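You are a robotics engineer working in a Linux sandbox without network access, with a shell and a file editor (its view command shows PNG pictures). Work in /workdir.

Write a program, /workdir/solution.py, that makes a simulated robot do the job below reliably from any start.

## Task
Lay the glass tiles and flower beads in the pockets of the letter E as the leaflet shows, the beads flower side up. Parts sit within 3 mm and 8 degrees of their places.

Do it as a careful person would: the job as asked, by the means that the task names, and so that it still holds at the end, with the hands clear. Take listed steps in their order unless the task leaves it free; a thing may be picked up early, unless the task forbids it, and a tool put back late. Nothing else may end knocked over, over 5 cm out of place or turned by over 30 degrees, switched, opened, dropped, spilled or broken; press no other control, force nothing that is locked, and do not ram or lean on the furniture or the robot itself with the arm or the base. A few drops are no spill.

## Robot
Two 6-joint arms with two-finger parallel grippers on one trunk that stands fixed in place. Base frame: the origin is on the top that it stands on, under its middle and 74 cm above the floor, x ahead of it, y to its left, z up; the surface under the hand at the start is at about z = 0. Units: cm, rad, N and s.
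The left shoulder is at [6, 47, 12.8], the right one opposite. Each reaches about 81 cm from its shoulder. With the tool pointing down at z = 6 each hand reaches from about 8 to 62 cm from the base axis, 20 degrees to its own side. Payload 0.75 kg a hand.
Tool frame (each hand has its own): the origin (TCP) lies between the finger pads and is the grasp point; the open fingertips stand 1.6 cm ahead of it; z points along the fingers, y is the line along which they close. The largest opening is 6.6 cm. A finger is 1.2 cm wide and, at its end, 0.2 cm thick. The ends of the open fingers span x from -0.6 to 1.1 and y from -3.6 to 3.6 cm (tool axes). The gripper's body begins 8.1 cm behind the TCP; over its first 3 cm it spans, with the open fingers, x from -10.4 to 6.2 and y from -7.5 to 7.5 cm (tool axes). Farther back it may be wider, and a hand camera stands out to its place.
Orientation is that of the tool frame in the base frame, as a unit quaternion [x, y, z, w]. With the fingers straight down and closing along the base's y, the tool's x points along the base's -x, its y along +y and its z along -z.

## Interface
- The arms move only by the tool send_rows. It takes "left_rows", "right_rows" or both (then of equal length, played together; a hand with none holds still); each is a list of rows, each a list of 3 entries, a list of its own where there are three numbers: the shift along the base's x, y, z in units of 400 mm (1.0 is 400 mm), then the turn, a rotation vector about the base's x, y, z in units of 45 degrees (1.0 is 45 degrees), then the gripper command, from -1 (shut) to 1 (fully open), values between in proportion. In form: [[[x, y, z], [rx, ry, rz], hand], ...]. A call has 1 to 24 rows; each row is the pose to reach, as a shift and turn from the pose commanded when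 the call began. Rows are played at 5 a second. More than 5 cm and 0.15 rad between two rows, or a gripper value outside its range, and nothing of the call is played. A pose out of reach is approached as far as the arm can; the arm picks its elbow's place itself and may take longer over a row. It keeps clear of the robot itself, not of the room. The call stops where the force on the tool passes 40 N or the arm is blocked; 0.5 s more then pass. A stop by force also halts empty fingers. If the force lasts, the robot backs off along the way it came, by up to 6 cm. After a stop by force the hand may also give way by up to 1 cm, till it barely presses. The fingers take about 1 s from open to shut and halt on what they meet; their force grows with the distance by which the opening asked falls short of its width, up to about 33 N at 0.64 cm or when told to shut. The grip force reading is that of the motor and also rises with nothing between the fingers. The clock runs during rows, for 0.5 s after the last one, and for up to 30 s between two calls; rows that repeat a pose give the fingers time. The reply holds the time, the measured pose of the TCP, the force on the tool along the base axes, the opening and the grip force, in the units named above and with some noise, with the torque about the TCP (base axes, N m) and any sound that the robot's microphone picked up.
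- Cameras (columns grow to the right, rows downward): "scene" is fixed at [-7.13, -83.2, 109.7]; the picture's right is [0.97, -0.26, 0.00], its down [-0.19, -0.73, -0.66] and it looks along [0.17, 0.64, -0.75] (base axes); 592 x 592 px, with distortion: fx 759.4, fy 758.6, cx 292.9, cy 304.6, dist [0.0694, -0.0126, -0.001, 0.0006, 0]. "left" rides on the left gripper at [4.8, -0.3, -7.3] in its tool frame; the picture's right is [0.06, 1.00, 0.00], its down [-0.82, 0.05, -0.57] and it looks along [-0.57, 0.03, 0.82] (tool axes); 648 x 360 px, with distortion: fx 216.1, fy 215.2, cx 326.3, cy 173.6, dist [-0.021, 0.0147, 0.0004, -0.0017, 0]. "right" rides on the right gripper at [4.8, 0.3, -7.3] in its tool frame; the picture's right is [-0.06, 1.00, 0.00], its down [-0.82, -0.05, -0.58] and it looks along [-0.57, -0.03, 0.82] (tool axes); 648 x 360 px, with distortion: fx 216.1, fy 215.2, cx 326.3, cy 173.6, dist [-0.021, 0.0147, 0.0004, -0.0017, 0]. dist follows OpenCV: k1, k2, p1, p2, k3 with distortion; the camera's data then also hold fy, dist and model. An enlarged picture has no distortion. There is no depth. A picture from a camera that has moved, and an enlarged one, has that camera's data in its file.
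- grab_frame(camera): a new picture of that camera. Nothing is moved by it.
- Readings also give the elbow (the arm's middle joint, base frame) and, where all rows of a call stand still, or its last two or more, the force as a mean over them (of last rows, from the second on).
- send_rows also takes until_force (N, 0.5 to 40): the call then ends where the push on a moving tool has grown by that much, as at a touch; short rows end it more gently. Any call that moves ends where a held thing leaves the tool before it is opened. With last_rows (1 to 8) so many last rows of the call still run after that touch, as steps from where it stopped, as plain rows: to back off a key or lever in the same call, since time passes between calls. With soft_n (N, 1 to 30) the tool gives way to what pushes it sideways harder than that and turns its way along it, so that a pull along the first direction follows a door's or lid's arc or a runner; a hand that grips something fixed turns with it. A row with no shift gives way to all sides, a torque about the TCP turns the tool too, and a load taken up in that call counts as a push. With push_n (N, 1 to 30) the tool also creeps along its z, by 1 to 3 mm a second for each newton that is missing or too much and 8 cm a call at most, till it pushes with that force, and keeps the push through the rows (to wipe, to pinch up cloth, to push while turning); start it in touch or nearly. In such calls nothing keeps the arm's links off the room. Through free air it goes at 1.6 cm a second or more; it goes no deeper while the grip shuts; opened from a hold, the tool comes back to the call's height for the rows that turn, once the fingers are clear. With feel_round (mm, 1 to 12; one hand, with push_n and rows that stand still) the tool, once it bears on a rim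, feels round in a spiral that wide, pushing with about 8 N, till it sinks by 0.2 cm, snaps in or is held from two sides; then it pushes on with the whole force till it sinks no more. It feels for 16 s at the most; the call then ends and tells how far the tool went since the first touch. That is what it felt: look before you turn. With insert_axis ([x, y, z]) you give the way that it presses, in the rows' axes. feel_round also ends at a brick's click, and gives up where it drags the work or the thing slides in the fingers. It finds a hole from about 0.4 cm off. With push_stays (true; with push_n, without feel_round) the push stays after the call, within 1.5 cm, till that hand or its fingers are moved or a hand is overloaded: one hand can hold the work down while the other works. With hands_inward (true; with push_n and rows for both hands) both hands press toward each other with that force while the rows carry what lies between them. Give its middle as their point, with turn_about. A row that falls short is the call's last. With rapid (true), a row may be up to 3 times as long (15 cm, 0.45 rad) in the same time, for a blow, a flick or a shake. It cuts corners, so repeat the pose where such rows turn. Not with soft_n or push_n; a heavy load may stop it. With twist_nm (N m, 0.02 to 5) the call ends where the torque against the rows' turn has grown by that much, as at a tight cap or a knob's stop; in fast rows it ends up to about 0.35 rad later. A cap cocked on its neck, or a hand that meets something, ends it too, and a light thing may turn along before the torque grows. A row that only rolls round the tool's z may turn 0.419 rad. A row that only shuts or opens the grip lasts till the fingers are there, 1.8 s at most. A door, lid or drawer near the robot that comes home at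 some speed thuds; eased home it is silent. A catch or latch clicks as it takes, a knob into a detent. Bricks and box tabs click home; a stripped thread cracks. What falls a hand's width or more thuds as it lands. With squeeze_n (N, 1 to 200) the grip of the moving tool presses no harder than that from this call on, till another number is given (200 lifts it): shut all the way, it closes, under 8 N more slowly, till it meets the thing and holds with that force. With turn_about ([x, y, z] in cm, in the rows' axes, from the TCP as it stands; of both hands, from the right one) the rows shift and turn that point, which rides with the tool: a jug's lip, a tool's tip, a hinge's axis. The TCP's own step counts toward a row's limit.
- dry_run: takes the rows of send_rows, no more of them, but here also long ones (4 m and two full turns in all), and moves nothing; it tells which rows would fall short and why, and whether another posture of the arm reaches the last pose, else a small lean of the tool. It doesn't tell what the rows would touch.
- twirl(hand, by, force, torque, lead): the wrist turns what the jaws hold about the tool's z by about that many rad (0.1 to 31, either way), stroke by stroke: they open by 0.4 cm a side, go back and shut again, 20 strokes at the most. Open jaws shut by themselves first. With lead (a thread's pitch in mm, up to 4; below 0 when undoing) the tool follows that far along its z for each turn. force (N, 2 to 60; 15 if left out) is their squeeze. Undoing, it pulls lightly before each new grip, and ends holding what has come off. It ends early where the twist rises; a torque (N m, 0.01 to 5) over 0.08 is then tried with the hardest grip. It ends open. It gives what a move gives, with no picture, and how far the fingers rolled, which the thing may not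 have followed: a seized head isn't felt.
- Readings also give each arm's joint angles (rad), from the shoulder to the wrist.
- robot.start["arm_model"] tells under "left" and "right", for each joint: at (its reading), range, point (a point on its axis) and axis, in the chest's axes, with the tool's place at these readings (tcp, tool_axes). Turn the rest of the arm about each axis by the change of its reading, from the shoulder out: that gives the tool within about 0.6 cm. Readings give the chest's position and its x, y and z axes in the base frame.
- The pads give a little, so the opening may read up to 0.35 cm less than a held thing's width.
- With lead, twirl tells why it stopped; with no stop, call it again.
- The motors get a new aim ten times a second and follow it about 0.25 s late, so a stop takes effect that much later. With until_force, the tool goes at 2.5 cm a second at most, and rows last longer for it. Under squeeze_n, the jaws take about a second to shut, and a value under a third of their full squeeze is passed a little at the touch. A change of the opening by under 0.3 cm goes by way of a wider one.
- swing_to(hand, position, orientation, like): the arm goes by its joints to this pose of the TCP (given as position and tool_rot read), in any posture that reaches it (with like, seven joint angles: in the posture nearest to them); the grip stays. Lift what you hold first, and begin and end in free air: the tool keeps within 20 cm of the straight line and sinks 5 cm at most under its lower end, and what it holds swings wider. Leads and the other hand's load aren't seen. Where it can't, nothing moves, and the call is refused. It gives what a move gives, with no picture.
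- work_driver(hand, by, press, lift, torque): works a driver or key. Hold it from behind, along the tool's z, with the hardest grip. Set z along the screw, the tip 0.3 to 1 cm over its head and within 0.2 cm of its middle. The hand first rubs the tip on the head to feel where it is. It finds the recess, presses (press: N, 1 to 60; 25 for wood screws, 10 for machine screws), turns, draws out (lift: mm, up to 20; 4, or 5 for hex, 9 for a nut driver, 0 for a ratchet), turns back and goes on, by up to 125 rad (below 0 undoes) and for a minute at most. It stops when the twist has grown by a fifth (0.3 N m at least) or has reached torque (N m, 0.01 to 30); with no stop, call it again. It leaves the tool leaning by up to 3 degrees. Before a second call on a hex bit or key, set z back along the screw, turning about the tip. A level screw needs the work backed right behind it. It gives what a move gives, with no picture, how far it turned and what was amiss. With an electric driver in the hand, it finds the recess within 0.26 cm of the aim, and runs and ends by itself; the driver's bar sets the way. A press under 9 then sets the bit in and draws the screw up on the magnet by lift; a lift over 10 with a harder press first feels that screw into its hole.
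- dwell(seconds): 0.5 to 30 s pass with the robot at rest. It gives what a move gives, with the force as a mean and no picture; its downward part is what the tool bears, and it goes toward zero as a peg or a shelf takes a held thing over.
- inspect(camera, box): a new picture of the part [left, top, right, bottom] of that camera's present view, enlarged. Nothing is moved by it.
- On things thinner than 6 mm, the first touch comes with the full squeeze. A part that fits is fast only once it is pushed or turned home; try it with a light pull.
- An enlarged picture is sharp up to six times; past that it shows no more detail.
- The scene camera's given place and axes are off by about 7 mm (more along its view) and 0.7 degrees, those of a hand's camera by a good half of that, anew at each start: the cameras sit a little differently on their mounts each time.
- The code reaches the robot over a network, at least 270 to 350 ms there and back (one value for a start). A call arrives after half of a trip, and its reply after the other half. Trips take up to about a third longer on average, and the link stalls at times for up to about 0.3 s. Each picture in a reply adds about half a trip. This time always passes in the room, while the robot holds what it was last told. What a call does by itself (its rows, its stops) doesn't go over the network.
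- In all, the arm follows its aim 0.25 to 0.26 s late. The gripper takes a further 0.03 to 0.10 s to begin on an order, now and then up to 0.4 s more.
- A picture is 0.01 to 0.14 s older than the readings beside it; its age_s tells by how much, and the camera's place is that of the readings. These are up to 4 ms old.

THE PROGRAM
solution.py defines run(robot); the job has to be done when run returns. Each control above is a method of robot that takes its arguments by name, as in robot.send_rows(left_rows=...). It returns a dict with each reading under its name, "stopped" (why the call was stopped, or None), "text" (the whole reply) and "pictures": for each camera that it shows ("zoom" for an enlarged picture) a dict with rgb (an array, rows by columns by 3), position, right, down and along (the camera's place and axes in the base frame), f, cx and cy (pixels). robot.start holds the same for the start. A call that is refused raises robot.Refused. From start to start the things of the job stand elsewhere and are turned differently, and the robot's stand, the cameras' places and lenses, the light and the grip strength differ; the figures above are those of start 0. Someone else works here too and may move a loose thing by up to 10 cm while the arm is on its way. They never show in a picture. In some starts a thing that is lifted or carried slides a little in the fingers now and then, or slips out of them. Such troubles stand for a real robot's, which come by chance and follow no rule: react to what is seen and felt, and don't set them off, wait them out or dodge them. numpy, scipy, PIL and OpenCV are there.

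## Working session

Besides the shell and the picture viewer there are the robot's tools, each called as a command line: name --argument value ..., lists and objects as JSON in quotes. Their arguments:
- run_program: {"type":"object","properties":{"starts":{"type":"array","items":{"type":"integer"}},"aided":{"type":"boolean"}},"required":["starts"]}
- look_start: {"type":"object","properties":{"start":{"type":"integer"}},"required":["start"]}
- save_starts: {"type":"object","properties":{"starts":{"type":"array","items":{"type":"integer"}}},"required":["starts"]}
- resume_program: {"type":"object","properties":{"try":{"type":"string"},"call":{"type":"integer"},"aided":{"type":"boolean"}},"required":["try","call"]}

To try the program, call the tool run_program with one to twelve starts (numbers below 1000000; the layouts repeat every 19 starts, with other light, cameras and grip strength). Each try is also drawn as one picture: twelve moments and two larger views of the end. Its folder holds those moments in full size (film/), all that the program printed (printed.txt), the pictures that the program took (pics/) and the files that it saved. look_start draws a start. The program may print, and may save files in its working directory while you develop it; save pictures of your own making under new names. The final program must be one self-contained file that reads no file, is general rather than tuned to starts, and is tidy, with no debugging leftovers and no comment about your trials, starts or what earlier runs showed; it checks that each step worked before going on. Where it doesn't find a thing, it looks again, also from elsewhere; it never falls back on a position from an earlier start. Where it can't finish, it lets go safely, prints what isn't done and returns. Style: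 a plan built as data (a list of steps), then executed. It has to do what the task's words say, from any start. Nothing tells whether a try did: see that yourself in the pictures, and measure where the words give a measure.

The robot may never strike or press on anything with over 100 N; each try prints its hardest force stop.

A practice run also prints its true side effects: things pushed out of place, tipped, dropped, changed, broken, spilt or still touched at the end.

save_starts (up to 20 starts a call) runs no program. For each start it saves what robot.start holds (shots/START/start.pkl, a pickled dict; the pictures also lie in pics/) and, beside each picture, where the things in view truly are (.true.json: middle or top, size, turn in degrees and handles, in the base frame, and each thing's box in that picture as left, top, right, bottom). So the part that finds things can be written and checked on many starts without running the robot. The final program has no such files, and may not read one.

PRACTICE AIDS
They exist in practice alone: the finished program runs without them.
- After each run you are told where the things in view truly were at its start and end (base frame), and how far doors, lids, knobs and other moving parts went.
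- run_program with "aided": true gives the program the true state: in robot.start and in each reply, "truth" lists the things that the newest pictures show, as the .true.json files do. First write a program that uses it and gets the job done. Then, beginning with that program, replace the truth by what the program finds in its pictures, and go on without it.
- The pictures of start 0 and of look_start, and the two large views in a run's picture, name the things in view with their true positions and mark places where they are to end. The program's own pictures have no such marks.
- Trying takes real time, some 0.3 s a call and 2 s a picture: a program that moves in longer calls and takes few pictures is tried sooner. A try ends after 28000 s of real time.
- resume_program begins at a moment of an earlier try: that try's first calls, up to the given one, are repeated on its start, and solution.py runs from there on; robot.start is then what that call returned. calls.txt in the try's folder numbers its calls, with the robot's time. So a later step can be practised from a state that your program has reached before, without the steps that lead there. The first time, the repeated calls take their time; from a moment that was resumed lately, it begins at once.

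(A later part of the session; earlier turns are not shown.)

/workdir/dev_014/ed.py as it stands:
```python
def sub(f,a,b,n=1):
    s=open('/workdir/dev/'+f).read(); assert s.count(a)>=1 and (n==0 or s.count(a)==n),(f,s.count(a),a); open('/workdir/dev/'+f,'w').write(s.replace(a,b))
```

```bash
cd /workdir && cat dev/p6_job.py
```

```text
# ------------------------------------------------------------------ the job

LEAFLET_STEPS = [('green', [(0, 0), (0, 2), (3, 2), (6, 0), (6, 2)]),
                 ('yellow', [(0, 1), (2, 0), (4, 0), (6, 1)]),
                 ('blue', [(3, 0), (3, 3)]), ('red', [(0, 3), (6, 3)]),
                 ('white', [(1, 0), (3, 1), (5, 0)])]
COLOURS = {pocket: colour for colour, pockets in LEAFLET_STEPS for pocket in pockets}
REST = np.array([25, 0, 24, 0, 0])


class Job:
    def __init__(self, robot):
        self.robot, self.table = robot, Table()
        self.arms = [Arm(robot, 'left'), Arm(robot, 'right')]
        self.scenes, self.scene_error = [], np.eye(4)
        self.empty_spots = []     # where a hand looked for a part in vain
        self.last_place = None    # where a part was that has been moved
        self.lost = None          # the colour of a part that has fallen or sits badly, and about where it is
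        self.load = None          # the part that is held
        self.reviewed = []        # the pockets that have passed the last check
        self.trouble = None       # what has gone wrong and still has to be recovered from
        DEV['job'] = self  # DEV

    # moving

    def travel(self, arm, tip):
        """Move to a pose by a free route, if there is one."""
        for chain in routes(arm, tip, self.table.obstacles())[:3]:
            if arm.can_follow(chain):
                arm.follow(chain)
                log('   went', arm.side, arm.polar(tip), len(chain), (tip - arm.tip())[:3, 3] * 10)  # DEV
                return True
        log('   no route', arm.side, arm.polar(tip))  # DEV
        return False

    def park(self, arm):
        rest = arm.from_polar(*REST)
        if norm((arm.tip() - rest)[:3, 3]) > 4 and not self.travel(arm, rest):
            raise Trouble('the arm has no way back')

    def go(self, arm, tip):
        self.park(self.arms[arm is self.arms[0]])
        return self.travel(arm, tip)

    def view(self, arms, target, height, turn=0.0, box=WIDE_BOX):
        """Take a picture of a point from above, with whichever of these hands does it best."""
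        lack = self.table.obstacles()
        options = [(cost, arm, tip) for arm in arms for cost, tip in viewpoints(arm, target, height, turn, lack)]
        for _, arm, tip in sorted(options, key=lambda option: option[0])[:8]:
            arm.opening = SHUT if arm.holding() else WIDEST
            if self.go(arm, tip):
                return arm.look(box)
        raise Trouble('no hand can look there')

    def scene(self):
        high, wide = self.robot.start['pictures']['scene']['rgb'].shape[:2]
        pic = Picture(self.robot.inspect(camera='scene', box=[0, 0, wide, high])['pictures']['zoom'])
        pic.pose = self.scene_error @ pic.pose
        keep(pic)  # DEV
        return pic

    # finding the letter and the leaflet

    def find_letter(self, pic, least):
        """Search a whole picture for the letter."""
        hidden = self.hand_mask(pic)
        fits = [fit_letter(pic, inv(pic.pose) @ guess, 1.0, hidden, self.table.filled) for guess in letter_guesses(pic, hidden)]
        fit = max(fits, key=lambda fit: fit.found * fit.share)
        log('find letter', fit.found, fit.share, deg(pic.grounded(fit.pose, LETTER_TOP)))  # DEV
        if fit.share < least or fit.found < 80:
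            return False
        self.table.letter = pic.grounded(fit.pose, LETTER_TOP)
        return True

    def hand_mask(self, pic):
        """The pixels that the fingers and what they hold cover."""
        held = [carry(self.load.seen, 1.05 * self.load.shape.corners)] if self.load and pic.fingers else []
        return pic.mask(pic.fingers + held, 3)

    def track_letter(self, pic, doubt):
        """The letter's pose in a hand's picture, or None if it is not where it was."""
        guess, hidden = inv(pic.pose) @ self.table.letter, self.hand_mask(pic)
        fit = (seek_letter if doubt > 1.5 else fit_letter)(pic, guess, doubt, hidden, self.table.filled)
        if fit.share < 0.8 and doubt < 1.5:
            fit = fit_letter(pic, guess, 1.5, hidden, self.table.filled)
        log('  letter', fit.found, fit.share, deg(inv(self.table.letter) @ pic.pose @ fit.pose))  # DEV
        if fit.share < 0.65 or fit.found < 25 or apart(pic.pose @ fit.pose, self.table.letter) > max(1.8, doubt - 2.2):
            return None
        self.table.letter = pic.grounded(fit.pose, LETTER_TOP)
        return fit.pose

    def sight_letter(self, pic, arm, doubt):
        """The letter's pose in a hand's picture. If it is gone, it is looked for from high up and with the scene camera."""
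        seen = self.track_letter(pic, doubt)
        if seen is not None:
            return seen
        for turn in (0, 1.0, -1.0):
            if self.find_letter(self.view([arm], self.table.letter[:3, 3], 20, turn), 0.7):
                raise Trouble('the letter had been moved')
            self.park(arm)
            if self.find_letter(self.scene(), 0.5):
                raise Trouble('the letter had been moved')
        raise Trouble('the letter is not to be seen')

    def overviews(self):
        """Pictures of the whole table: the scene camera's, then the hands' from high up."""
        yield self.scenes[-1]
        for arm in self.arms:
            for lean in (0, 0.4):
                arm.sweep([38, 0.9 * arm.sign, 30, 0, lean])
                yield arm.look(WIDE_BOX)
            arm.sweep(REST)

    def get_bearings(self):
        """Draw the arms back, and find the letter and the leaflet behind it."""
        self.scenes.append(self.scene())
        for arm in self.arms:
            arm.sweep(REST)
        self.scenes.append(self.scene())
        table = self.table
        for pic in self.overviews():
            if table.letter is None:
                self.find_letter(pic, 0.5)
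            if table.letter is not None and table.leaflet is None:
                fit = fit_leaflet(pic, inv(pic.pose) @ shift(*table.letter[:2, 3] + [18, 0]), 20, self.hand_mask(pic))
                log('leaflet', fit.found, fit.share, deg(level(pic.pose @ fit.pose, 0)))  # DEV
                if fit.found > 50 and fit.share > 0.4:
                    table.leaflet = level(pic.pose @ fit.pose, 0)
            if table.leaflet is not None:
                return
        raise Trouble('the letter or the leaflet is not to be seen')

    def calibrate(self, arm):
        """Learn from three views of the letter where the fingertips and the camera truly are."""
        views, fingers, usual = [], [], arm.tool_in_camera @ TIP
        for height, turn in ((11, 0), (9, -0.8), (7, 0.8)):
            pic = self.view([arm], self.table.letter[:3, 3], height, turn * arm.sign)
            fit = fit_fingers(pic, usual, arm.width)
            if fit.share > 0.7:
                fingers.append(untwist(inv(usual) @ fit.pose))
            log('  fingers', fit.share, deg(inv(usual) @ fit.pose))  # DEV
            views.append((pic.tool, self.sight_letter(pic, arm, 6)))
        if not fingers:
            raise Trouble('the fingertips are not to be seen')
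        arm.tip_in_camera = usual @ twist(np.median(fingers, 0))
        arm.views = views
        letter = fit_errors([arm], self.table.letter)
        if letter is None:
            raise Trouble('the views of the letter do not agree')
        self.table.letter = arm.letter = letter

    def match_hands(self):
        """Make the two arms agree on where the letter is. One that saw it before it was moved looks again."""
        for arm in self.arms:
            self.sight_letter(self.view([arm], self.table.letter[:3, 3], 9), arm, 6)
            log('  again', deg(inv(arm.letter) @ self.table.letter))  # DEV
            if apart(self.table.letter, arm.letter) > 0.5 or abs(yaw_of(inv(arm.letter) @ self.table.letter)) > 0.03:
                self.calibrate(arm)
        letter = fit_errors(self.arms, self.table.letter)
        self.table.letter = self.table.letter if letter is None else letter
        log('  letter at', deg(self.table.letter))  # DEV

    # finding the parts

    def take_stock(self):
        """Set the scene camera right by the letter, and list the parts that it shows."""
        for arm in self.arms:
            self.park(arm)
        table, pic = self.table, self.scene()
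        fit = fit_letter(pic, inv(pic.pose) @ table.letter, 3.0, self.hand_mask(pic))
        seen = pic.grounded(fit.pose, LETTER_TOP)
        log('scene letter', fit.found, fit.share, deg(inv(table.letter) @ seen))  # DEV
        if fit.share > 0.6 and apart(table.letter, seen) < 3.5:
            self.scene_error = shift(*(table.letter - seen)[:2, 3])
            table.leaflet = self.scene_error @ table.leaflet
        self.scenes[1:] = [pic]
        for pic in self.scenes[::-1]:
            pic.pose = self.scene_error @ pic.pose
            self.note_parts(pic)
        log('stock', self.scene_error[:2, 3], len(self.table.loose))  # DEV

    def note_parts(self, pic):
        """Bring the list of loose parts up to date with a picture."""
        table = self.table
        view = Overview(pic, 0.9, 0.25, table.covered(pic) | self.hand_mask(pic))
        spots = [(xy, colour) for xy, colour in view.spots() if min(norm(xy - arm.shoulder[:2]) for arm in self.arms) < 72]
        for xy, colour in spots:
            part = min(table.loose, key=lambda part: part.distance(xy), default=None)
            if part is None or part.distance(xy) > 2.4:
                doubtful = colour == 'white' or not pic.fingers
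                if not doubtful or all(norm(xy - empty) > 2.4 for empty in self.empty_spots):
                    table.loose.append(Part(colour, shift(*xy)))
                    log('  new part', colour, xy)  # DEV
            elif pic.fingers and not part.measured and view.shows(xy, 1.2):
                part.pose = shift(*xy)
                part.colour = part.colour if colour == 'white' else colour
        for part in table.loose[:]:
            unseen = all(part.distance(xy) > 2.4 for xy, _ in spots)
            if pic.fingers and not part.measured and unseen and view.shows(part.pose[:2, 3], 3.0):
                self.strike_off(part)

    def strike_off(self, part):
        log('  gone', part.colour, part.pose[:2, 3])  # DEV
        self.table.loose.remove(part)
        self.empty_spots.append(part.pose[:2, 3])

    def listed(self, colour):
        return [part for part in self.table.loose if part.colour == colour]

    def search(self, colour):
        """Look over the table until a loose part of this colour turns up."""
        targets = [(self.last_place, 16, turn) for turn in (0, 1.5, -1.5) if self.last_place is not None]
        targets += [(target, 22, 0) for target in grid([27, 48, 5], [14, 40, -14, -40], [0])]
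        targets += [(part.pose[:3, 3], 10, 0) for part in self.table.loose if not part.measured]
        self.last_place = None
        for number, (target, height, turn) in enumerate(targets):
            log('NOTE search', colour, target)  # DEV
            try:
                self.note_parts(self.view(self.arms, target, height, turn))
            except Trouble:
                self.recover()
            if number % 4 == 0 and not self.listed(colour):
                self.note_parts(self.scene())
            if self.listed(colour):
                return
        self.empty_spots, self.lost = [], (colour, self.table.letter[:3, 3])
        raise Trouble(f'no {colour} part is to be seen')

    def measure(self, pic, part, doubt):
        """Fit a loose part in a hand's picture; if it is not there, strike it off."""
        hidden, guess = pic.mask(pic.fingers, 2), inv(pic.pose) @ part.pose
        if part.measured:
            spans, shapes = (doubt, doubt, doubt / 2, 0.12), [part.shape]
        else:
            spans, shapes, guess = (1.0, 1.0, 0, np.pi / 4), [TILE, BEAD], guess @ shift(z=0.2)
        fits = [(fit_part(pic, guess, shape, spans, (0.5, 0.5, 0.3, 0.015, 0.015, 0.1), hidden), shape) for shape in shapes]
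        fit, shape = max(fits, key=lambda pair: pair[0].score)
        colour = part_colour(pic, fit.pose, shape, hidden)
        log('  part', part.colour, colour, np.array([(f.share, f.score) for f, _ in fits]).ravel(), deg(inv(part.pose) @ pic.pose @ fit.pose), 'at', (pic.pose @ fit.pose)[:3, 3], abs(petals(pic, fit.pose)))  # DEV
        if fit.share < 0.45 or not colour or shape is not shape_of(colour):
            self.last_place = part.pose[:3, 3]
            if part.astray or any(part.distance(spot) < 1.5 for spot in self.empty_spots):
                self.lost = part.colour, self.last_place
            self.strike_off(part)
            raise Trouble('the part is not where it was')
        turn = np.angle(petals(pic, fit.pose)) / 8 if shape.round and not part.astray else 0
        part.seen = fit.pose @ flat(0, 0, 0, turn)
        part.pose = pic.pose @ part.seen if part.astray else level(pic.pose @ part.seen)
        expected, part.colour, part.measured = part.colour, colour, True
        if colour != expected:
            raise Trouble('the part has another colour than it seemed to')

    def find_lost(self):
        """Look for the part that has fallen or sits badly. It may lie anyhow, and on the letter too."""
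        (colour, near), table, self.lost = self.lost, self.table, None
        for height, turn in ((10, 0), (20, 1.5)):
            pic = self.view(self.arms, np.r_[near[:2], LETTER_TOP], height, turn)
            if apart(shift(*near), table.letter) < 20:
                self.track_letter(pic, 1.0)
            for middle in table.strays(pic, colour, near):
                part = self.examine(colour, middle)
                if part:
                    return part
        self.last_place = near * [1, 1, 0]

    def examine(self, colour, middle):
        """Fit a part of any attitude in two close pictures."""
        table, shape, found = self.table, shape_of(colour), []
        pics = [self.view(self.arms, middle, 6.5, turn, AHEAD_BOX) for turn in (1.2, -1.2)]
        for pic, second in (pics, pics[::-1]):
            hidden, hidden_second = pic.mask(pic.fingers, 2), second.mask(second.fingers, 2)
            sight = next((spot for spot in table.strays(pic, colour, middle) if norm(spot - middle) < 2.5), middle)
            for fit in fit_anyhow(pic, inv(pic.pose) @ shift(*sight), shape, hidden):
                place = pic.pose @ fit.pose
                if table.can_lie(place, shape) and part_colour(pic, fit.pose, shape, hidden) == colour:
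                    other = fit_edges(second, inv(second.pose) @ place, shape.edges, (0.15, 0.15, 0.15, 0.02, 0.02, 0.02),
                                      (8, 5, 3, 2), 0.02, hidden=hidden_second)
                    upright = face_up(pic, fit.pose, shape) or face_up(second, other.pose, shape)
                    found.append(((fit.score + other.score) / 2, place, upright))
        score, place, upright = max(found, key=lambda match: match[0], default=(0, np.eye(4), False))
< truncated lines 281-354 >
...se[:3, 3]
            return False
        self.measure(pic, part, 1.0)
        part.tray = Overview(pic, TRAY_HIGH, 0.12, table.covered(pic)).tray_beside(part.pose[:2, 3])
        if part.tray is not None: log('  tray', (inv(part.tray) @ part.pose)[:2, 3] - TRAY_HALF)  # DEV
        return part.colour == COLOURS[pocket]

    def reach_round(self, part, hold):
        """Lower the fingers round a part, looking as they go down. If they rest on something, they are narrowed."""
        arm = hold.arm
        log('pick', arm.side, part.colour, part.pose[:3, 3], arm.polar(hold.tip), hold.cost, hold.opening)  # DEV
        part.pose = turned_like(part.pose, yaw_of(hold.tip), part.shape.period)
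        self.measure(arm.look(CLOSE_BOX), part, 0.9)
        tip = grip_pose(part.pose, yaw_of(part.pose), hold.lean)
        arm.step(shift(z=1.1) @ tip, turn=True)
        for opening, leeway in ((hold.opening, 0.13), (NARROW - 0.1, 0.32)):
            arm.opening = opening
            arm.settle(shift(z=1.0) @ tip, (opening - 2.2) / 5, 0.4, 3)
            if (arm.tip() - tip)[2, 3] > 1.45:
                raise Trouble('something is in the way of the fingers')
            for _ in range(2):
                arm.settle(tip, 0.2, 0.09, 2)
                self.measure(arm.look(CLOSE_BOX), part, 0.3)
                tip = grip_pose(part.pose, yaw_of(part.pose), hold.lean)
                miss = (arm.tip() - tip)[:3, 3]
                log('  grip miss', miss * 10)  # DEV
                if norm(miss[:2]) < 0.3 and -0.13 < miss[2] < leeway:
                    return
            log('NOTE second descent')  # DEV
        raise Trouble('the fingers do not get round the part')

    def lift(self, part, arm, ready):
        """Shut the fingers, which squares the part to them, and lift it."""
        arm.grip(SHUT)
        if arm.width > 2 * PART_HALF + 0.05:
            arm.grip(ROOMY)
            raise Trouble('the fingers have caught more than the part')
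        self.table.loose.remove(part)
        self.load, part.arm, part.ready, part.failures = part, arm, ready, 0
        x, _, z = carry(part.held, [0, 0, PART_HIGH / 2])
        part.seen = arm.tip_in_camera @ pose(rot_y(np.pi + part.lean), (x, 0, z)) @ shift(z=-PART_HIGH / 2)
        log('  shut', arm.width, deg(pose(rot_y(np.pi)) @ part.held))  # DEV
        arm.step(shift(z=2.5) @ arm.tip())
        self.check_load()

    def check_load(self):
        """Make sure that the part is still held, and see how it sits in the fingers."""
        part = self.load
        if not part.arm.holding():
            raise Trouble('the part is not in the fingers')
        pic = part.arm.look(CLOSE_BOX)
        fit = fit_held(pic, part.seen, part.shape, pic.mask(pic.fingers, 1))
        log('  held', part.arm.width, fit.share, fit.score, deg(inv(part.seen) @ fit.pose))  # DEV
        if fit.share > 0.55:
            part.seen = fit.pose
        elif not part.arm.still_holding():
            raise Trouble('the part has slipped out')
        if fit.share <= 0.55 or not part.held_well():
            part.ready = False
            log('NOTE poor hold')  # DEV
        log('  grip height', deg(pose(rot_y(np.pi)) @ part.held))  # DEV

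    def carrying_look(self):
        """A wide picture from the carrying hand. If the part has slid in the fingers, it is measured afresh."""
        part, arm = self.load, self.load.arm
        pic = arm.look(WIDE_BOX)
        fit = fit_edges(pic, part.seen, part.shape.sunk.details, (0.2, 0.1, 0.005, 0.005, 0.005, 0.03), (3, 2, 2), 0.02,
                        hidden=pic.mask(pic.fingers, 1))
        log('  still', arm.width, fit.share, fit.score, deg(inv(part.seen) @ fit.pose))  # DEV
        if not arm.holding() or fit.share < 0.65 or norm((fit.pose - part.seen)[:3, 3]) > 0.05:
            self.check_load()
        return pic

    def bringing(self, place, height, turn=True):
        """The tip pose that brings the held part to a height over a place."""
        held = self.load.held
        axes = place if turn else self.load.arm.tip() @ held
        return pose(axes[:3, :3], place[:3, 3] + [0, 0, height]) @ inv(held)

    def sight_pocket(self, pocket, doubt):
        """The pose of a pocket's seat as the carrying hand sees it, and the held part's pose in that seat's frame."""
        part, arm = self.load, self.load.arm
        pic = self.carrying_look()
        letter = self.sight_letter(pic, arm, doubt)
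        seat = turned_like(pic.pose @ letter @ seat_in_letter(pocket), yaw_of(pic.pose @ part.seen), part.shape.period)
        miss = untwist(inv(seat) @ pic.pose @ part.seen)
        log('  MISS', miss * [10, 10, 10, 57.3, 57.3, 57.3], arm.reading[arm.side + '_ft_force'])  # DEV
        return seat, miss

    def insert(self, pocket):
        """Carry the held part over its pocket, line it up by sight, set it in and let go."""
        part, arm, lack = self.load, self.load.arm, self.table.obstacles(letter=False)
        options = puts(part, self.table.seat(pocket), lack)[:4]
        put = next((put for put in options if self.go(arm, shift(z=2.2) @ put.tip)), None)
        lean, lowered = part.lean, 0
        if put: log('drop', pocket, arm.polar(put.tip), put.cost, put.opening)  # DEV
        for attempt in range(16 if put else 0):
            seat, miss = self.sight_pocket(pocket, 0.5 if attempt else 4)
            off, height, askew = np.abs(miss[:2]).max(), miss[2], norm(miss[3:])
            if not part.ready:
                return
            if lowered and height + PART_HALF * norm(miss[3:5]) < 0.32 and off < 0.17:
                if height > 0.1:
                    arm.step(self.bringing(seat, -0.03, turn=False), touching=True)
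                self.release(put.opening)
                self.table.filled.append(pocket)
                return self.confirm(pocket, arm.look(WIDE_BOX))
            if abs(part.lean - lean) > 0.1:
                raise Trouble('the part has swung in the fingers')
            aligned = off < (0.105 if attempt < 8 else 0.14) and askew < 0.05 and height < 1.1
            lowered = lowered + 1 if aligned and lowered < 2 else 0
            if lowered:
                arm.step(self.bringing(seat, 0.22 - 0.12 * lowered, turn=False), touching=True)
            elif askew > 0.05 or off > 0.45 or height > 2:
                arm.step(self.bringing(seat, 1.45), turn=True)
            else:
                arm.step(self.bringing(seat, 0.75, turn=False))
        part.ready = False
        raise Trouble('the part does not go into its pocket')

    def release(self, opening):
        arm, self.load = self.load.arm, None
        arm.grip(opening)
        arm.step(shift(z=2.4) @ arm.tip())

    def free_places(self, drops, tilt, lack):
        """Spots on the bare table for the held part, each with the way to put it there. The handiest come first."""
        part, arm, table = self.load, self.load.arm, self.table
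        ground, options = Overview(self.scenes[-1], 0, 0.25, table.covered(self.scenes[-1])), []
        spots = [spot for spot in grid(np.arange(10, 45, 3.0), np.arange(-36, 37, 3.0), [0])
                 if lack(pointing(spot + [0, 0, GRIP_HEIGHT], 0), WIDEST) < 0.1 and table.room(spot) > 5.5]
        middle = np.mean([arm.shoulder] + [drop.arm.shoulder for drop in drops[:1]], 0) * [0, 0.45, 0] + [18, 0, 0]
        for spot in sorted(spots, key=lambda spot: norm(spot - middle)):
            place = flat(*spot, yaw_of(table.letter))
            for put in puts(part, place, lack, tilt)[:1] if len(options) < 24 and ground.plain(spot[:2]) else []:
                onward = effort(holds(self.arms, place, part.shape.period, lack), drops) if drops else 0
                options.append((put.cost + onward, spot, put))
        return [(spot, put) for _, spot, put in sorted(options, key=lambda option: option[0])]

    def set_down(self, pocket=None):
        """Lay the held part on the table, from where it goes well into its pocket; failing that, where it came from."""
        part, arm, table, lack = self.load, self.load.arm, self.table, self.table.obstacles()
        tilt = part.lean - np.clip(part.lean, *LEAN_RANGE)
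        options = [(spot, put, 4.5) for spot, put in self.free_places(self.drops(pocket) if pocket else [], tilt, lack)[:8]]
        options += [(part.pose[:3, 3], put, 2.8) for put in puts(part, level(part.pose), lack, tilt)[:2]]
        for spot, put, room in options:
            log('set down', spot, arm.polar(put.tip), tilt)  # DEV
            place = put.tip @ part.held
            above = [shift(z=6) @ put.tip @ shift(x=back) for back in (3, 0)]
            if not any(np.isfinite(arm.strain(tip)) and self.go(arm, tip) for tip in above):
                continue
            self.note_parts(self.carrying_look())
            if table.room(spot) > room and self.go(arm, self.bringing(place, 1.5)):
                arm.step(self.bringing(place, 0.7), turn=True)
                for height in (0, -0.2):
                    arm.step(self.bringing(place, height, turn=False), touching=True)
                log('  put', (arm.tip() @ part.held)[:3, 3])  # DEV
                table.loose.append(Part(part.colour, level(arm.tip() @ part.held, 0)))
                return self.release(ROOMY)
        raise Trouble('there is no room to lay the part down')

    # checking

    def seated(self, pic, pockets):
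        """Those of these pockets in which a picture shows the right part, lying flat and with any flower up."""
        letter, hidden, good = self.track_letter(pic, 0.5), pic.mask(pic.fingers, 2), []
        for pocket in pockets if letter is not None else []:
            seat, shape = letter @ seat_in_letter(pocket), shape_of(COLOURS[pocket])
            uv = pic.pixels(carry(seat, shape.corners))
            if not pic.inside(uv).all() or np.mean(sample(hidden, uv)) > 0.3:
                continue
            fit = fit_seated(pic, seat, shape, hidden)
            log('SEATED?', pocket, np.array(DEV['seat'][:2]), *([part_colour(pic, fit.pose, shape, hidden), fit.share, deg(inv(seat) @ fit.pose), abs(petals(pic, fit.pose))] if fit else []))  # DEV
            if (fit and fit.share > 0.6 and np.abs(untwist(inv(seat) @ fit.pose) / [0.17, 0.17, 1, 1, 1, 0.12]).max() < 1
                    and part_colour(pic, fit.pose, shape, hidden) == COLOURS[pocket] and face_up(pic, fit.pose, shape)):
                good.append(pocket)
        return good

    def confirm(self, pocket, pic):
        """Check a filled pocket, from other sides if need be. If the part sits badly, the pocket counts as empty again."""
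        for turn in (0.8, -0.8, None):
            if self.seated(pic, [pocket]):
                return
            log('NOTE unconfirmed', pocket)  # DEV
            if turn:
                pic = self.view(self.arms, carry(self.table.seat(pocket), [0, 0, PART_HIGH]), 6, turn)
        self.table.filled.remove(pocket)
        self.lost = COLOURS[pocket], self.table.seat(pocket)[:3, 3]
        raise Trouble('the part does not sit in its pocket')

    # the steps

    def fill(self, pocket):
        """Get the right part into a pocket, by way of the table if one hand cannot do it alone."""
        for _ in range(10):
            if pocket in self.table.filled:
                return
            if not self.load:
                self.fetch(pocket)
            elif self.load.ready and self.load.colour == COLOURS[pocket]:
                self.insert(pocket)
            else:
                self.set_down(pocket)
        raise Trouble('the pocket is still empty')

    def review(self):
        """Look over all the pockets once more."""
        table = self.table
        for row in (0, 3, 6):
            pic = self.view(self.arms, carry(table.letter, pocket_at((row, 1.5))), 7)
            self.reviewed += self.seated(pic, [pocket for pocket in table.filled if pocket not in self.reviewed])

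    def put_right(self, pocket):
        """Take a closer look at a pocket that did not pass the review, and fill it if need be."""
        if pocket in self.table.filled and pocket not in self.reviewed:
            self.confirm(pocket, self.view(self.arms, carry(self.table.seat(pocket), [0, 0, PART_HIGH]), 6))
        self.fill(pocket)

    def empty_hands(self):
        if self.load:
            self.set_down()

    def recover(self):
        """After a trouble: note a lost part, and lift the hands clear."""
        self.trouble = None
        if self.load and not self.load.arm.still_holding():
            self.lost, self.load = (self.load.colour, self.load.arm.tip()[:3, 3]), None
        for arm in self.arms:
            if arm.tip()[2, 3] < CRUISE - 0.5:
                try:
                    arm.step(shift(z=CRUISE - arm.tip()[2, 3]) @ arm.tip())
                except (Trouble, self.robot.Refused):
                    continue


# ------------------------------------------------------------------ the plan

Step = namedtuple('Step', 'stage name action args')


def make_plan(job):
    """The steps in their order. If the preparing fails, the work is left out, but never the ending."""
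    return ([Step('prepare', 'find the letter and the leaflet', job.get_bearings, ())]
            + [Step('prepare', f'calibrate the {arm.side} hand', job.calibrate, (arm,)) for arm in job.arms]
            + [Step('prepare', 'match the two hands', job.match_hands, ()),
               Step('prepare', 'list the parts', job.take_stock, ())]
            + [Step('work', f'lay {describe(pocket)}', job.fill, (pocket,)) for pocket in COLOURS]
            + [Step('work', 'review the pockets', job.review, ())]
            + [Step('work', f'put right {describe(pocket)}', job.put_right, (pocket,)) for pocket in COLOURS]
            + [Step('end', 'empty the hands', job.empty_hands, ())]
            + [Step('end', f'draw the {arm.side} hand back', job.park, (arm,)) for arm in job.arms])


def describe(pocket):
    kind = 'bead' if COLOURS[pocket] in BEADS else 'tile'
    return f'the {COLOURS[pocket]} {kind} of row {pocket[0] + 1}, column {pocket[1] + 1}'


def carry_out(job, step):
    """Take a step, afresh after each trouble. Tells whether it has succeeded."""
    for _ in range(6):
        try:
            if job.trouble:
                job.recover()
            step.action(*step.args)
            return True
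        except Exception as trouble:
            log('TROUBLE', trouble, '' if isinstance(trouble, Trouble) else 'Traceback ' + traceback.format_exc())  # DEV
            job.trouble = trouble
    print(f'Could not {step.name}: {job.trouble}.')
    return False


def run(robot):
    job, prepared = Job(robot), True
    for step in make_plan(job):
        if prepared or step.stage == 'end':
            log('=====', step.name)  # DEV
            if not carry_out(job, step) and step.stage == 'prepare':
                prepared = False
    for pocket in COLOURS:
        if pocket not in job.table.filled:
            print(f'Not done: {describe(pocket)} does not sit in its pocket.')
```

```bash
cd /workdir && sed -n 275,360p dev/p6_job.py; cat dev/p9_dev.py; cat build.py; cat dev/ed.py; ls dev; cat rep.py
```

```text
                if table.can_lie(place, shape) and part_colour(pic, fit.pose, shape, hidden) == colour:
                    other = fit_edges(second, inv(second.pose) @ place, shape.edges, (0.15, 0.15, 0.15, 0.02, 0.02, 0.02),
                                      (8, 5, 3, 2), 0.02, hidden=hidden_second)
                    upright = face_up(pic, fit.pose, shape) or face_up(second, other.pose, shape)
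                    found.append(((fit.score + other.score) / 2, place, upright))
        score, place, upright = max(found, key=lambda match: match[0], default=(0, np.eye(4), False))
        log('NOTE examine', colour, middle, score, carry(place, [0, 0, 0.6]), np.degrees([tilt_of(place), yaw_of(place)]), upright)  # DEV
        if score < 0.5 or any(norm((place - other)[:3, 3]) < 0.8 for other in table.places(colour)):
            return None
        part = Part(colour, place)
        part.measured, part.astray, part.upright = True, True, upright
        table.loose = [other for other in table.loose if other.measured or other.distance(place[:2, 3]) > 2] + [part]
        return part

    # choosing

    def picks(self, part):
        period = np.pi if tilt_of(part.pose) > 0.6 else part.shape.period if part.measured else np.pi / 4
        return holds(self.arms, part.pose, period, self.table.obstacles(but=part))

    def drops(self, pocket):
        return holds(self.arms, self.table.seat(pocket), shape_of(COLOURS[pocket]).period, self.table.obstacles(letter=False))

    def choose(self, pocket):
        """The loose part for this pocket that leaves the best ones for the other pockets of its colour."""
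        colour = COLOURS[pocket]
        if not self.listed(colour):
            self.search(colour)
        parts = self.listed(colour)
        pockets = [pocket] + [p for p in COLOURS if COLOURS[p] == colour and p != pocket and p not in self.table.filled]
        picks, drops = [self.picks(part) for part in parts], [self.drops(p) for p in pockets]
        costs = np.array([[effort(pick, drop) + 3 * part.failures for part, pick in zip(parts, picks)] for drop in drops])
        log('choose', pocket, colour, costs.round(1).tolist())  # DEV
        costs[0] -= 2 * NO_WAY
        return parts[linear_sum_assignment(costs)[1][0]]

    def ways(self, part, pocket):
        """The holds on a part, the best first, each with whether it serves the pocket too."""
        picks, drops = self.picks(part), self.drops(pocket)
        direct = [(cost, pick, True) for cost, pick, _ in pairs(picks, drops)]
        relayed = [(pick.cost + RELAY_COST + (drops[0].cost if drops else 0), pick, False) for pick in picks]
        ways = {}
        for _, pick, serves in sorted(direct + relayed, key=lambda way: way[0] + 4 * part.shuns(way[1])):
            ways.setdefault(id(pick), (pick, serves))
        return list(ways.values())

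    # handling

    def fetch(self, pocket):
        """Choose a part for a pocket, look at it closely and pick it up."""
        if self.lost:
            self.find_lost()
        part = next((part for part in self.table.loose if part.astray), None) or self.choose(pocket)
        if part.astray and part.upright and part.colour == COLOURS[pocket] and self.table.holds(pocket, part.pose):
            self.table.loose.remove(part)
            return self.table.filled.append(pocket)
        part.failures += 1
        if not part.astray and not self.look_over(part, pocket):
            return
        for hold, serves in self.ways(part, pocket)[:8]:
            hold.arm.opening = hold.opening
            if self.go(hold.arm, shift(z=2.4) @ hold.tip):
                part.shunned.append(yaw_of(hold.tip))
                self.reach_round(part, hold)
                return self.lift(part, hold.arm, serves and not part.astray)
        part.astray = False
        raise Trouble('the part is out of reach')

    def look_over(self, part, pocket):
        """Measure a part and what stands round it from close by. Tells whether it is there and suits the pocket."""
        table, ways, part.measured = self.table, self.ways(part, pocket), False
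        if part.failures > 4:
            self.strike_off(part)
            return False
        pic = self.view([ways[0][0].arm] if ways else self.arms, part.pose[:3, 3] + [0, 0, 0.6], 8)
        if table.from_letter(part.pose[:3, 3]) < 4:
            self.track_letter(pic, 1.0)
        self.note_parts(pic)
        if part not in table.loose:
            self.last_place = part.pose[:3, 3]
            return False
        self.measure(pic, part, 1.0)
        part.tray = Overview(pic, TRAY_HIGH, 0.12, table.covered(pic)).tray_beside(part.pose[:2, 3])
        if part.tray is not None: log('  tray', (inv(part.tray) @ part.pose)[:2, 3] - TRAY_HALF)  # DEV
        return part.colour == COLOURS[pocket]



import pickle, time, traceback
DEV = dict(clock=0.0, pics=[], job=None, t0=time.process_time())
np.set_printoptions(precision=2, suppress=True, linewidth=200)


def log(*args):
    text = ' '.join('%.2f' % a if isinstance(a, float) else str(a) for a in args)
    with open('log.txt', 'a') as f:
        f.write('%6.1f p%d %s\n' % (DEV['clock'], len(DEV['pics']) - 1, text))


def keep(pic, arm=None, reply={}):
    t = DEV['job'].table
    e = dict(f=pic.f, centre=pic.centre, pose=pic.pose.copy(), letter=t.letter, leaflet=t.leaflet, filled=list(t.filled),
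             loose=[(p.colour, p.pose, p.measured) for p in t.loose], clock=DEV['clock'])
    if arm:
        e.update(side=arm.side, tool=pic.tool, tip=pic.pose @ arm.tip_in_camera, tic=arm.tip_in_camera, width=arm.width, errors=arm.errors,
                 seen=DEV['job'].load.seen if DEV['job'].load else None, truth=reply.get('truth'))
        if len(DEV['pics']) == 3: log('reply keys', list(reply))
    DEV['pics'].append(e)
    if len(DEV['pics']) % 10 == 0:
        dump()


def dump():
    pickle.dump(DEV['pics'], open('log.pkl', 'wb'))


def deg(T):
    return untwist(T) * [10, 10, 10, 57.3, 57.3, 57.3]


real_run = run


def run(robot):
    try:
        real_run(robot)
    except Exception:
        log(traceback.format_exc())
        print(traceback.format_exc()[-900:])
    log('cpu', time.process_time() - DEV['t0'])
    dump()
import sys,re
final='final' in sys.argv
parts='p0_head p1_geom p2_vision p3_models p3b_parts p4_arm p5_table p6_job'.split()
text='\n\n\n'.join(open(f'/workdir/dev/{p}.py').read().strip('\n') for p in parts)+'\n'
if final:
    text=''.join(l for l in text.splitlines(True) if not l.rstrip().endswith('# DEV'))
else:
    text+=open('/workdir/dev/p9_dev.py').read()
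    for a in sys.argv[1:]:
        if a.endswith('.py'): text+='\n'+open(a).read()
compile(text,'solution.py','exec')
open('/workdir/solution.py','w').write(text)
print(len(text.splitlines()),'lines')
def sub(f,a,b,n=1):
    f='/workdir/dev/'+f+('' if f.endswith('.py') else '.py')
    s=open(f).read(); assert s.count(a)>=1 and (n==0 or s.count(a)==n),(f,s.count(a),a); open(f,'w').write(s.replace(a,b))
b1.py
b2.py
c1.py
e2.py
e3.py
e4.py
ed.py
inject.py
k1.py
k2.py
k3.py
k4.py
l0.py
l1.py
lf.py
lib.py
o1.pkl
p0_head.py
p1_geom.py
p2_vision.py
p3_models.py
p3b_parts.py
p4_arm.py
p5_table.py
p6_job.py
p9_dev.py
probe_fr.py
probe_sh.py
q1.py
q2.py
q3.py
s1.py
s2.py
s3.py
s4.py
show.py
t1.py
t10.py
t11.py
t12.py
t2.py
t3.py
t4.py
t5.py
t6.py
t7.py
t8.py
t9.py
t_cal.py
t_cov.py
t_exam.py
t_lost.py
t_lost2.py
t_reach.py
t_seat.py
t_seat2.py
t_seat3.py
t_tray.py
t_tray2.py
v1.py
v2.py
v3.py
import sys,glob,re,numpy as np
for d in sorted(glob.glob(f'/workdir/runs/{sys.argv[1]}*')):
    L=open(d+'/log.txt').read().splitlines(); print('##',d.split('/')[-1],'seated',sum('SEATED' in l for l in L),'miss',sum('MISS' in l for l in L),'held',sum(' held ' in l for l in L),L[-1][:40]); step=''
    for l in L:
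        if '=====' in l: step=l.split('=====')[1].replace(' lay the ','').replace(' of row','').replace(' column','')
        if re.search(r'TROUBLE|SHORT|no route|set down|Traceback|NOTE'+(sys.argv[2] if len(sys.argv)>2 else ''),l): print('  ',step,'|',' '.join(l.split())[:150])
```

```bash
cd /workdir && cat dev/t_cov.py; cat dev/inject.py; cat dev/t_reach.py; ls runs; ls shots | head -40; ls runs/* | head -60
```

```text
exec(open('/workdir/dev/show.py').read().split("if __name__")[0])
L,F=runpics(sys.argv[1]); ims=[]
for k in map(int,sys.argv[2:]):
    e,pic=getpic(L,F,k); t=Table(); t.letter,t.leaflet,t.filled=e['letter'],e['leaflet'],e['filled']
    m=t.covered(pic); im=pic.rgb[...,::-1].copy()
    cv2.drawContours(im,cv2.findContours(m,cv2.RETR_LIST,cv2.CHAIN_APPROX_NONE)[0],-1,(0,0,255),1)
    view=Overview(pic,0.9,0.25,m); S=view.spots(); print(k,[(xy.round(1).tolist(),c) for xy,c in S],deg(t.leaflet) if 'deg' in dir() else t.leaflet[:2,3])
    cv2.putText(im,str(k),(3,16),0,0.6,(0,0,255),2); ims.append(im[:359,:648] if im.shape[0]<400 else np.pad(im[150:509],((0,0),(0,648-im.shape[1]),(0,0))))
mont(ims,'/workdir/pics/v.png',2,1.0)
# practice only: let parts fall or hang on the rim
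rng = np.random.default_rng(int(abs(time.time() * 1000)) % 2 ** 31)
INJ = dict(done=set(), mode=None)
_insert, _send, _sight = Job.insert, Arm.send, Job.sight_pocket
def let_fall(arm):
    for g in (2 * 3.0 / 6.6 - 1, -1):
        arm.reading = arm.robot.send_rows(**{arm.side + '_rows': [[[0, 0, 0], [0, 0, 0], g]] * 2})
    arm.width = arm.reading[arm.side + '_grip_width']
    log('NOTE INJECT', INJ['mode'], arm.tip()[:3, 3], arm.width); INJ['mode'] = None
def insert(self, pocket):
    if pocket not in INJ['done']:
        INJ['done'].add(pocket); INJ['mode'] = rng.choice(MODES)
    return _insert(self, pocket)
def send(self, aims, touching=False):
    if INJ['mode'] == 'transit' and len(aims) > 4:
        _send(self, aims[:rng.integers(2, len(aims))], touching); let_fall(self); raise Trouble('injected slip')
    return _send(self, aims, touching)
def sight(self, pocket, doubt):
    seat, miss = _sight(self, pocket, doubt); arm = self.load.arm if self.load else None
    if INJ['mode'] == 'over':
        a = rng.uniform(0, 6.3); arm.step(self.bringing(seat @ shift(*rng.uniform(0, 1.5) * rot_z(a)[:2, 0]), 2.0)); let_fall(arm); raise Trouble('injected slip')
    if INJ['mode'] == 'rim' and miss[2] < 1.1:
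        a = rng.uniform(0, 6.3); arm.step(self.bringing(seat @ shift(*rng.uniform(0.2, 0.45) * rot_z(a)[:2, 0]), 0.6, turn=False))
        log('NOTE INJECT rim'); INJ['mode'] = None
        self.release(2.9); self.table.filled.append(pocket); self.confirm(pocket, arm.look(WIDE_BOX)); raise Trouble('injection passed the check')
    return seat, miss
MODES = ['transit', 'over', 'rim', 'rim']
Job.insert, Arm.send, Job.sight_pocket = insert, send, sight
import os
os.environ['PARTS']='p0_head p1_geom p2_vision p3_models p3b_parts p4_arm p5_table'
exec(open('/workdir/dev/lib.py').read())
O=pickle.load(open('/workdir/runs/018_start18/reach.pkl','rb'))
import collections
print(collections.Counter(o[5] for o in O))
code={}
for i in range(0,len(O),5):
    print(O[i][:3],' '.join('%5.1f%s'%(o[4],code.setdefault(o[5],'abcdefg'[len(code)])) for o in O[i:i+5]))
print(code)
print()
pts,_=hand_points(3.7)
def tipat(r,b,z,turn,lean): return pointing([r*np.cos(b),r*np.sin(b),z],b+turn,lean)
rows=[]
for b,z,turn,lean,r,why in O:
    if r>=18 or 'joint' in why: continue
    P=carry(tipat(r+0.25,b,z,turn,lean),pts); rad=np.hypot(P[:,0],P[:,1])
    low=P[:,2]<16
    k=np.argmin(np.where(low,rad,99)); rows.append((b,z,turn,np.degrees(lean),r,rad[k],P[k,2],*pts[k]))
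R=np.array(rows)
for t in sorted(set(R[:,2])):
    for l in sorted(set(R[:,3].round())):
        q=R[(R[:,2]==t)&(R[:,3].round()==l)]
        if len(q): print(t,l,'min rad',q[:,5].round(1),'z',q[:,6].round(),q[0,7:])
002_start4
003_start4
004_start4
005_start23
005_start4
006_start0
007_start1
007_start12
007_start15
007_start17
007_start30
007_start4
007_start5
007_start9
008_start1
008_start4
009_start1
009_start4
010_start1
010_start4
011_start0
011_start1
011_start12
011_start3
011_start4
011_start7
012_start0
012_start12
012_start4
013_start4
014_start0
014_start12
014_start2
014_start6
015_start2
015_start4
016_start10
016_start13
016_start14
016_start16
016_start18
016_start21
016_start8
017_start18
018_start18
0
1
10
11
12
13
14
15
16
17
18
2
3
4
5
6
7
8
9
runs/002_start4:
pics

runs/003_start4:
calls.txt
film
film.png
pics
printed.txt
solution.py

runs/004_start4:
calls.txt
film
film.png
log.pkl
pics
printed.txt
solution.py

runs/005_start23:
calls.txt
film
film.png
log.pkl
pics
printed.txt
solution.py

runs/005_start4:
calls.txt
film
film.png
log.pkl
pics
printed.txt
solution.py

runs/006_start0:
calls.txt
film
film.png
pics
printed.txt
solution.py

runs/007_start1:
calls.txt
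film
film.png
log.pkl
pics
printed.txt
solution.py

runs/007_start12:
calls.txt
film
film.png
log.pkl
```

```bash
cd /workdir && cat dev/lib.py dev/show.py dev/t_seat3.py; python3 dev/t_reach.py | tail -40
```

```text
import pickle,sys,time,glob,os
PARTS=os.environ.get('PARTS','p0_head p1_geom p2_vision p3_models').split()
for p in PARTS: exec(compile(open(f'/workdir/dev/{p}.py').read(),f'/workdir/dev/{p}.py','exec'))
sys.path.insert(0,'/workdir')
from mont import mont
np.set_printoptions(precision=2,suppress=True,linewidth=200)
def draw(pic,T,edges,im=None,col=(255,0,255),r=10):
    im=pic.rgb[...,::-1].copy() if im is None else im
    P=carry(T,edges[:,:3])
    for u in pic.pixels(P[P[:,2]>1]):
        if abs(u).max()<2000: cv2.circle(im,(int(u[0]*16),int(u[1]*16)),r,col,-1,cv2.LINE_AA,4)
    return im
def topic(e):
    T=e['pose']
    pic=Picture(dict(rgb=e['rgb'],f=e['f'],cx=e['centre'][0],cy=e['centre'][1],right=T[:3,0],down=T[:3,1],along=T[:3,2],position=T[:3,3]))
    if 'tic' in e:
        pic.fingers=[carry(e['tic'],b) for b in finger_bodies(e['width'])]; pic.tip=e['tip']; pic.tool=e['tool']
    return pic
def load(pat='runs/007_*'):
    L=[]
    for r in sorted(glob.glob('/workdir/'+pat)):
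        for e in pickle.load(open(r+'/log.pkl','rb')): e['run']=r.split('start')[-1]; L.append(e)
    return L
# usage: show.py RUN cols scale idx...   (overlay of the program's knowledge when the picture was taken)
import os
os.environ['PARTS']='p0_head p1_geom p2_vision p3_models p3b_parts p4_arm p5_table'
exec(open('/workdir/dev/lib.py').read())
def log(*a): pass
def runpics(run):
    d=glob.glob(f'/workdir/runs/{run}')[0]
    L=pickle.load(open(d+'/log.pkl','rb')); F=sorted(glob.glob(d+'/pics/*zoom.png'),key=lambda f:int(os.path.basename(f).split('_')[0]))
    return L,F
def getpic(L,F,k):
    e=dict(L[k]); e['rgb']=cv2.imread(F[k])[...,::-1]; pic=topic(e); pic.width=e.get('width'); return e,pic
if __name__=='__main__':
    L,F=runpics(sys.argv[1]); ims=[]
    for k in sys.argv[4:]:
        raw=k.endswith('r'); k=int(k.rstrip('r'))
        e,pic=getpic(L,F,k); im=pic.rgb[...,::-1].copy()
        if not raw:
            if e['letter'] is not None:
                T=inv(pic.pose)@e['letter']; draw(pic,T,letter_edges(T,e['filled']),im)
            for c,P,m in e['loose']:
                T=inv(pic.pose)@P; draw(pic,T,shape_of(c).outline(T),im,(0,255,255) if m else (255,255,0),8)
        cv2.putText(im,'%d t%.0f'%(k,e['clock']),(3,16),0,0.6,(0,0,255),2); ims.append(im)
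    mont(ims,'/workdir/pics/v.png',int(sys.argv[2]),float(sys.argv[3]))
exec(open('/workdir/dev/t_seat.py').read().split("def test(")[0])
DEV={}
def test(pic,seat,shape,hidden):
    f=fit_seated(pic,seat,shape,hidden); view=inv(seat)[:3,3]
    return (*DEV['seat'][:2],np.degrees(np.arccos(view[2]/norm(view))),pic.f/norm(view))
if __name__=='__main__':
    C=sum([cases(r) for r in sys.argv[1:]],[])
    with Pool() as P: R=np.array(P.map(one,C,8))
    pickle.dump((C,R),open('/tmp/seat3.pkl','wb'))
    bad=np.array([c[3] for c in C])
    for b in (False,True):
        for lo,hi in ((0,10),(10,18),(18,26),(26,36),(36,90)):
            r=R[(bad==b)&(R[:,2]>=lo)&(R[:,2]<hi)]
            if len(r): print(b,lo,hi,len(r),'lead',np.quantile(r[:,1],[0,.05,.25,.5,.75,.95,1]),'s0',np.quantile(r[:,0],[0,.05,.5,.95,1]))
(0.3, 5.8, -1.2)  14.0a  14.5a  15.0a  15.5a  16.5a
(0.3, 5.8, 1.57)  15.5a  15.5a  15.5a  15.0a  15.0a
(0.3, 5.8, 2.2)  17.0a  15.5a  14.5a  14.0a  13.5a
(0.3, 5.8, 2.7)  18.0a  14.0a  13.0a  12.0a  12.0a
{"the arm would meet the robot's body": 'a', 'joint 6 at its end (1 is at the shoulder)': 'b'}

-1.2 -32.0 min rad [8.8 8.4 9.2 8.4 8.4 9.7] z [12. 14. 16. 12. 14. 16.] [ 5.75 -7.5  -9.65]
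-1.2 -15.0 min rad [7.7 7.2 7.  8.2 7.7 8. ] z [12. 14. 16. 12. 14. 16.] [ 5.75 -7.5  -9.65]
-1.2 0.0 min rad [8.1 7.2 5.8 9.1 8.1 6.7] z [10. 13. 15. 14. 13. 15.] [ 5.75 -7.5  -9.65]
-1.2 15.0 min rad [9.1 8.6 6.7 9.1 7.2] z [ 9. 12. 14. 12. 14.] [ 2.98 -7.5  -9.65]
-1.2 32.0 min rad [7.7 8.1] z [14. 14.] [ 0.22 -7.5  -9.65]
-0.4 -32.0 min rad [9.1 9.6 9.7 9.1 9.6 9.7] z [13. 15. 15. 13. 15. 15.] [ 7.7  -2.3  -9.55]
-0.4 -15.0 min rad [7.3 6.8 7.6 7.3 6.8 7.1] z [12. 14. 15. 12. 14. 15.] [ 7.7  -2.3  -9.55]
-0.4 0.0 min rad [6.3 5.3 4.8 6.3 5.3 4.4] z [10. 13. 15. 10. 13. 15.] [ 7.7  -2.3  -9.55]
-0.4 15.0 min rad [7.3 5.2 3.7 5.2 3.7] z [12. 15. 13. 15. 13.] [  5.75  -7.5  -13.65]
-0.4 32.0 min rad [2.2 2.2] z [14. 14.] [  5.75  -7.5  -13.65]
0.0 -32.0 min rad [8.8 9.3 9.4 9.3 9.8 9.9] z [13. 15. 15. 13. 15. 15.] [ 7.7   0.   -9.55]
0.0 -15.0 min rad [6.3 6.3 7.1 6.3 6.3 7.1] z [12. 14. 15. 12. 14. 15.] [ 7.7   0.   -9.55]
0.0 0.0 min rad [5.  4.  3.5 5.5 4.5 4. ] z [10. 13. 15. 10. 13. 15.] [ 7.7   0.   -9.55]
0.0 15.0 min rad [4.3 2.3 3.8 2.3] z [10. 13. 10. 13.] [ 7.7   0.   -9.55]
0.0 32.0 min rad [3.1 3.1] z [14. 14.] [  5.75   0.   -13.65]
0.8 -32.0 min rad [ 9.7  9.7 10.7 10.1 10.5 11.7] z [12. 14. 15. 12. 14. 15.] [ 5.75  7.5  -9.65]
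0.8 -15.0 min rad [8.3 7.8 9.3 8.8 7.8 9.8] z [12. 14. 15. 12. 14. 15.] [ 5.75  7.5  -9.65]
0.8 0.0 min rad [7.  6.5 5.5 7.9 7.  5.5] z [10. 13. 15. 10. 13. 15.] [ 5.75  7.5  -9.65]
0.8 15.0 min rad [5.7 5.7 4.3 6.2 4.3] z [12. 15. 14. 15. 14.] [  5.75   7.5  -13.65]
0.8 32.0 min rad [4.2 4.5] z [14. 14.] [  5.75   7.5  -13.65]
1.57 -32.0 min rad [9.8 8.8 8.6 9.8 9.3 8.6] z [12. 14. 16. 12. 14. 16.] [ 5.75  7.5  -9.65]
1.57 -15.0 min rad [9.3 8.8 7.8 9.8 9.3 8.3] z [11. 13. 16. 11. 13. 16.] [ 2.98  7.5  -9.65]
1.57 0.0 min rad [9.3 8.8 7.8 9.8 9.3 8.3] z [10. 13. 15. 10. 13. 15.] [ 0.22  7.5  -9.65]
1.57 15.0 min rad [8.8 8.3 7.3 9.8 8.8 7.8] z [11. 13. 16. 11. 13. 16.] [-2.55  7.5  -9.65]
1.57 32.0 min rad [9.8 8.3 7.8 9.3 8.8 8.3] z [12. 14. 15. 12. 14. 15.] [-5.32  7.5  -9.65]
2.2 -32.0 min rad [6.5] z [11.] [-5.32  7.5  -9.65]
2.2 -15.0 min rad [5.3] z [13.] [-8.08  7.5  -9.65]
2.2 0.0 min rad [6.5 5.8 4.5] z [10. 13. 15.] [-10.85   7.5   -9.65]
2.2 15.0 min rad [5.4 4.9 9.3] z [13. 15. 16.] [-10.85   7.5   -9.65]
2.2 32.0 min rad [ 5.9  7.8 10.9] z [15. 16. 13.] [-10.85   7.5   -9.65]
2.7 -15.0 min rad [0.9 1.4] z [13. 12.] [-10.85   7.5  -13.65]
2.7 0.0 min rad [3.1 2.5 2.2] z [10. 13. 15.] [-10.85   7.5   -9.65]
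2.7 15.0 min rad [4.4 4.4 9.9] z [13. 15. 13.] [-10.85   7.5   -9.65]
2.7 32.0 min rad [ 6.7  9.5 11.1] z [15. 16.  6.] [-10.85   3.75  -9.65]
```

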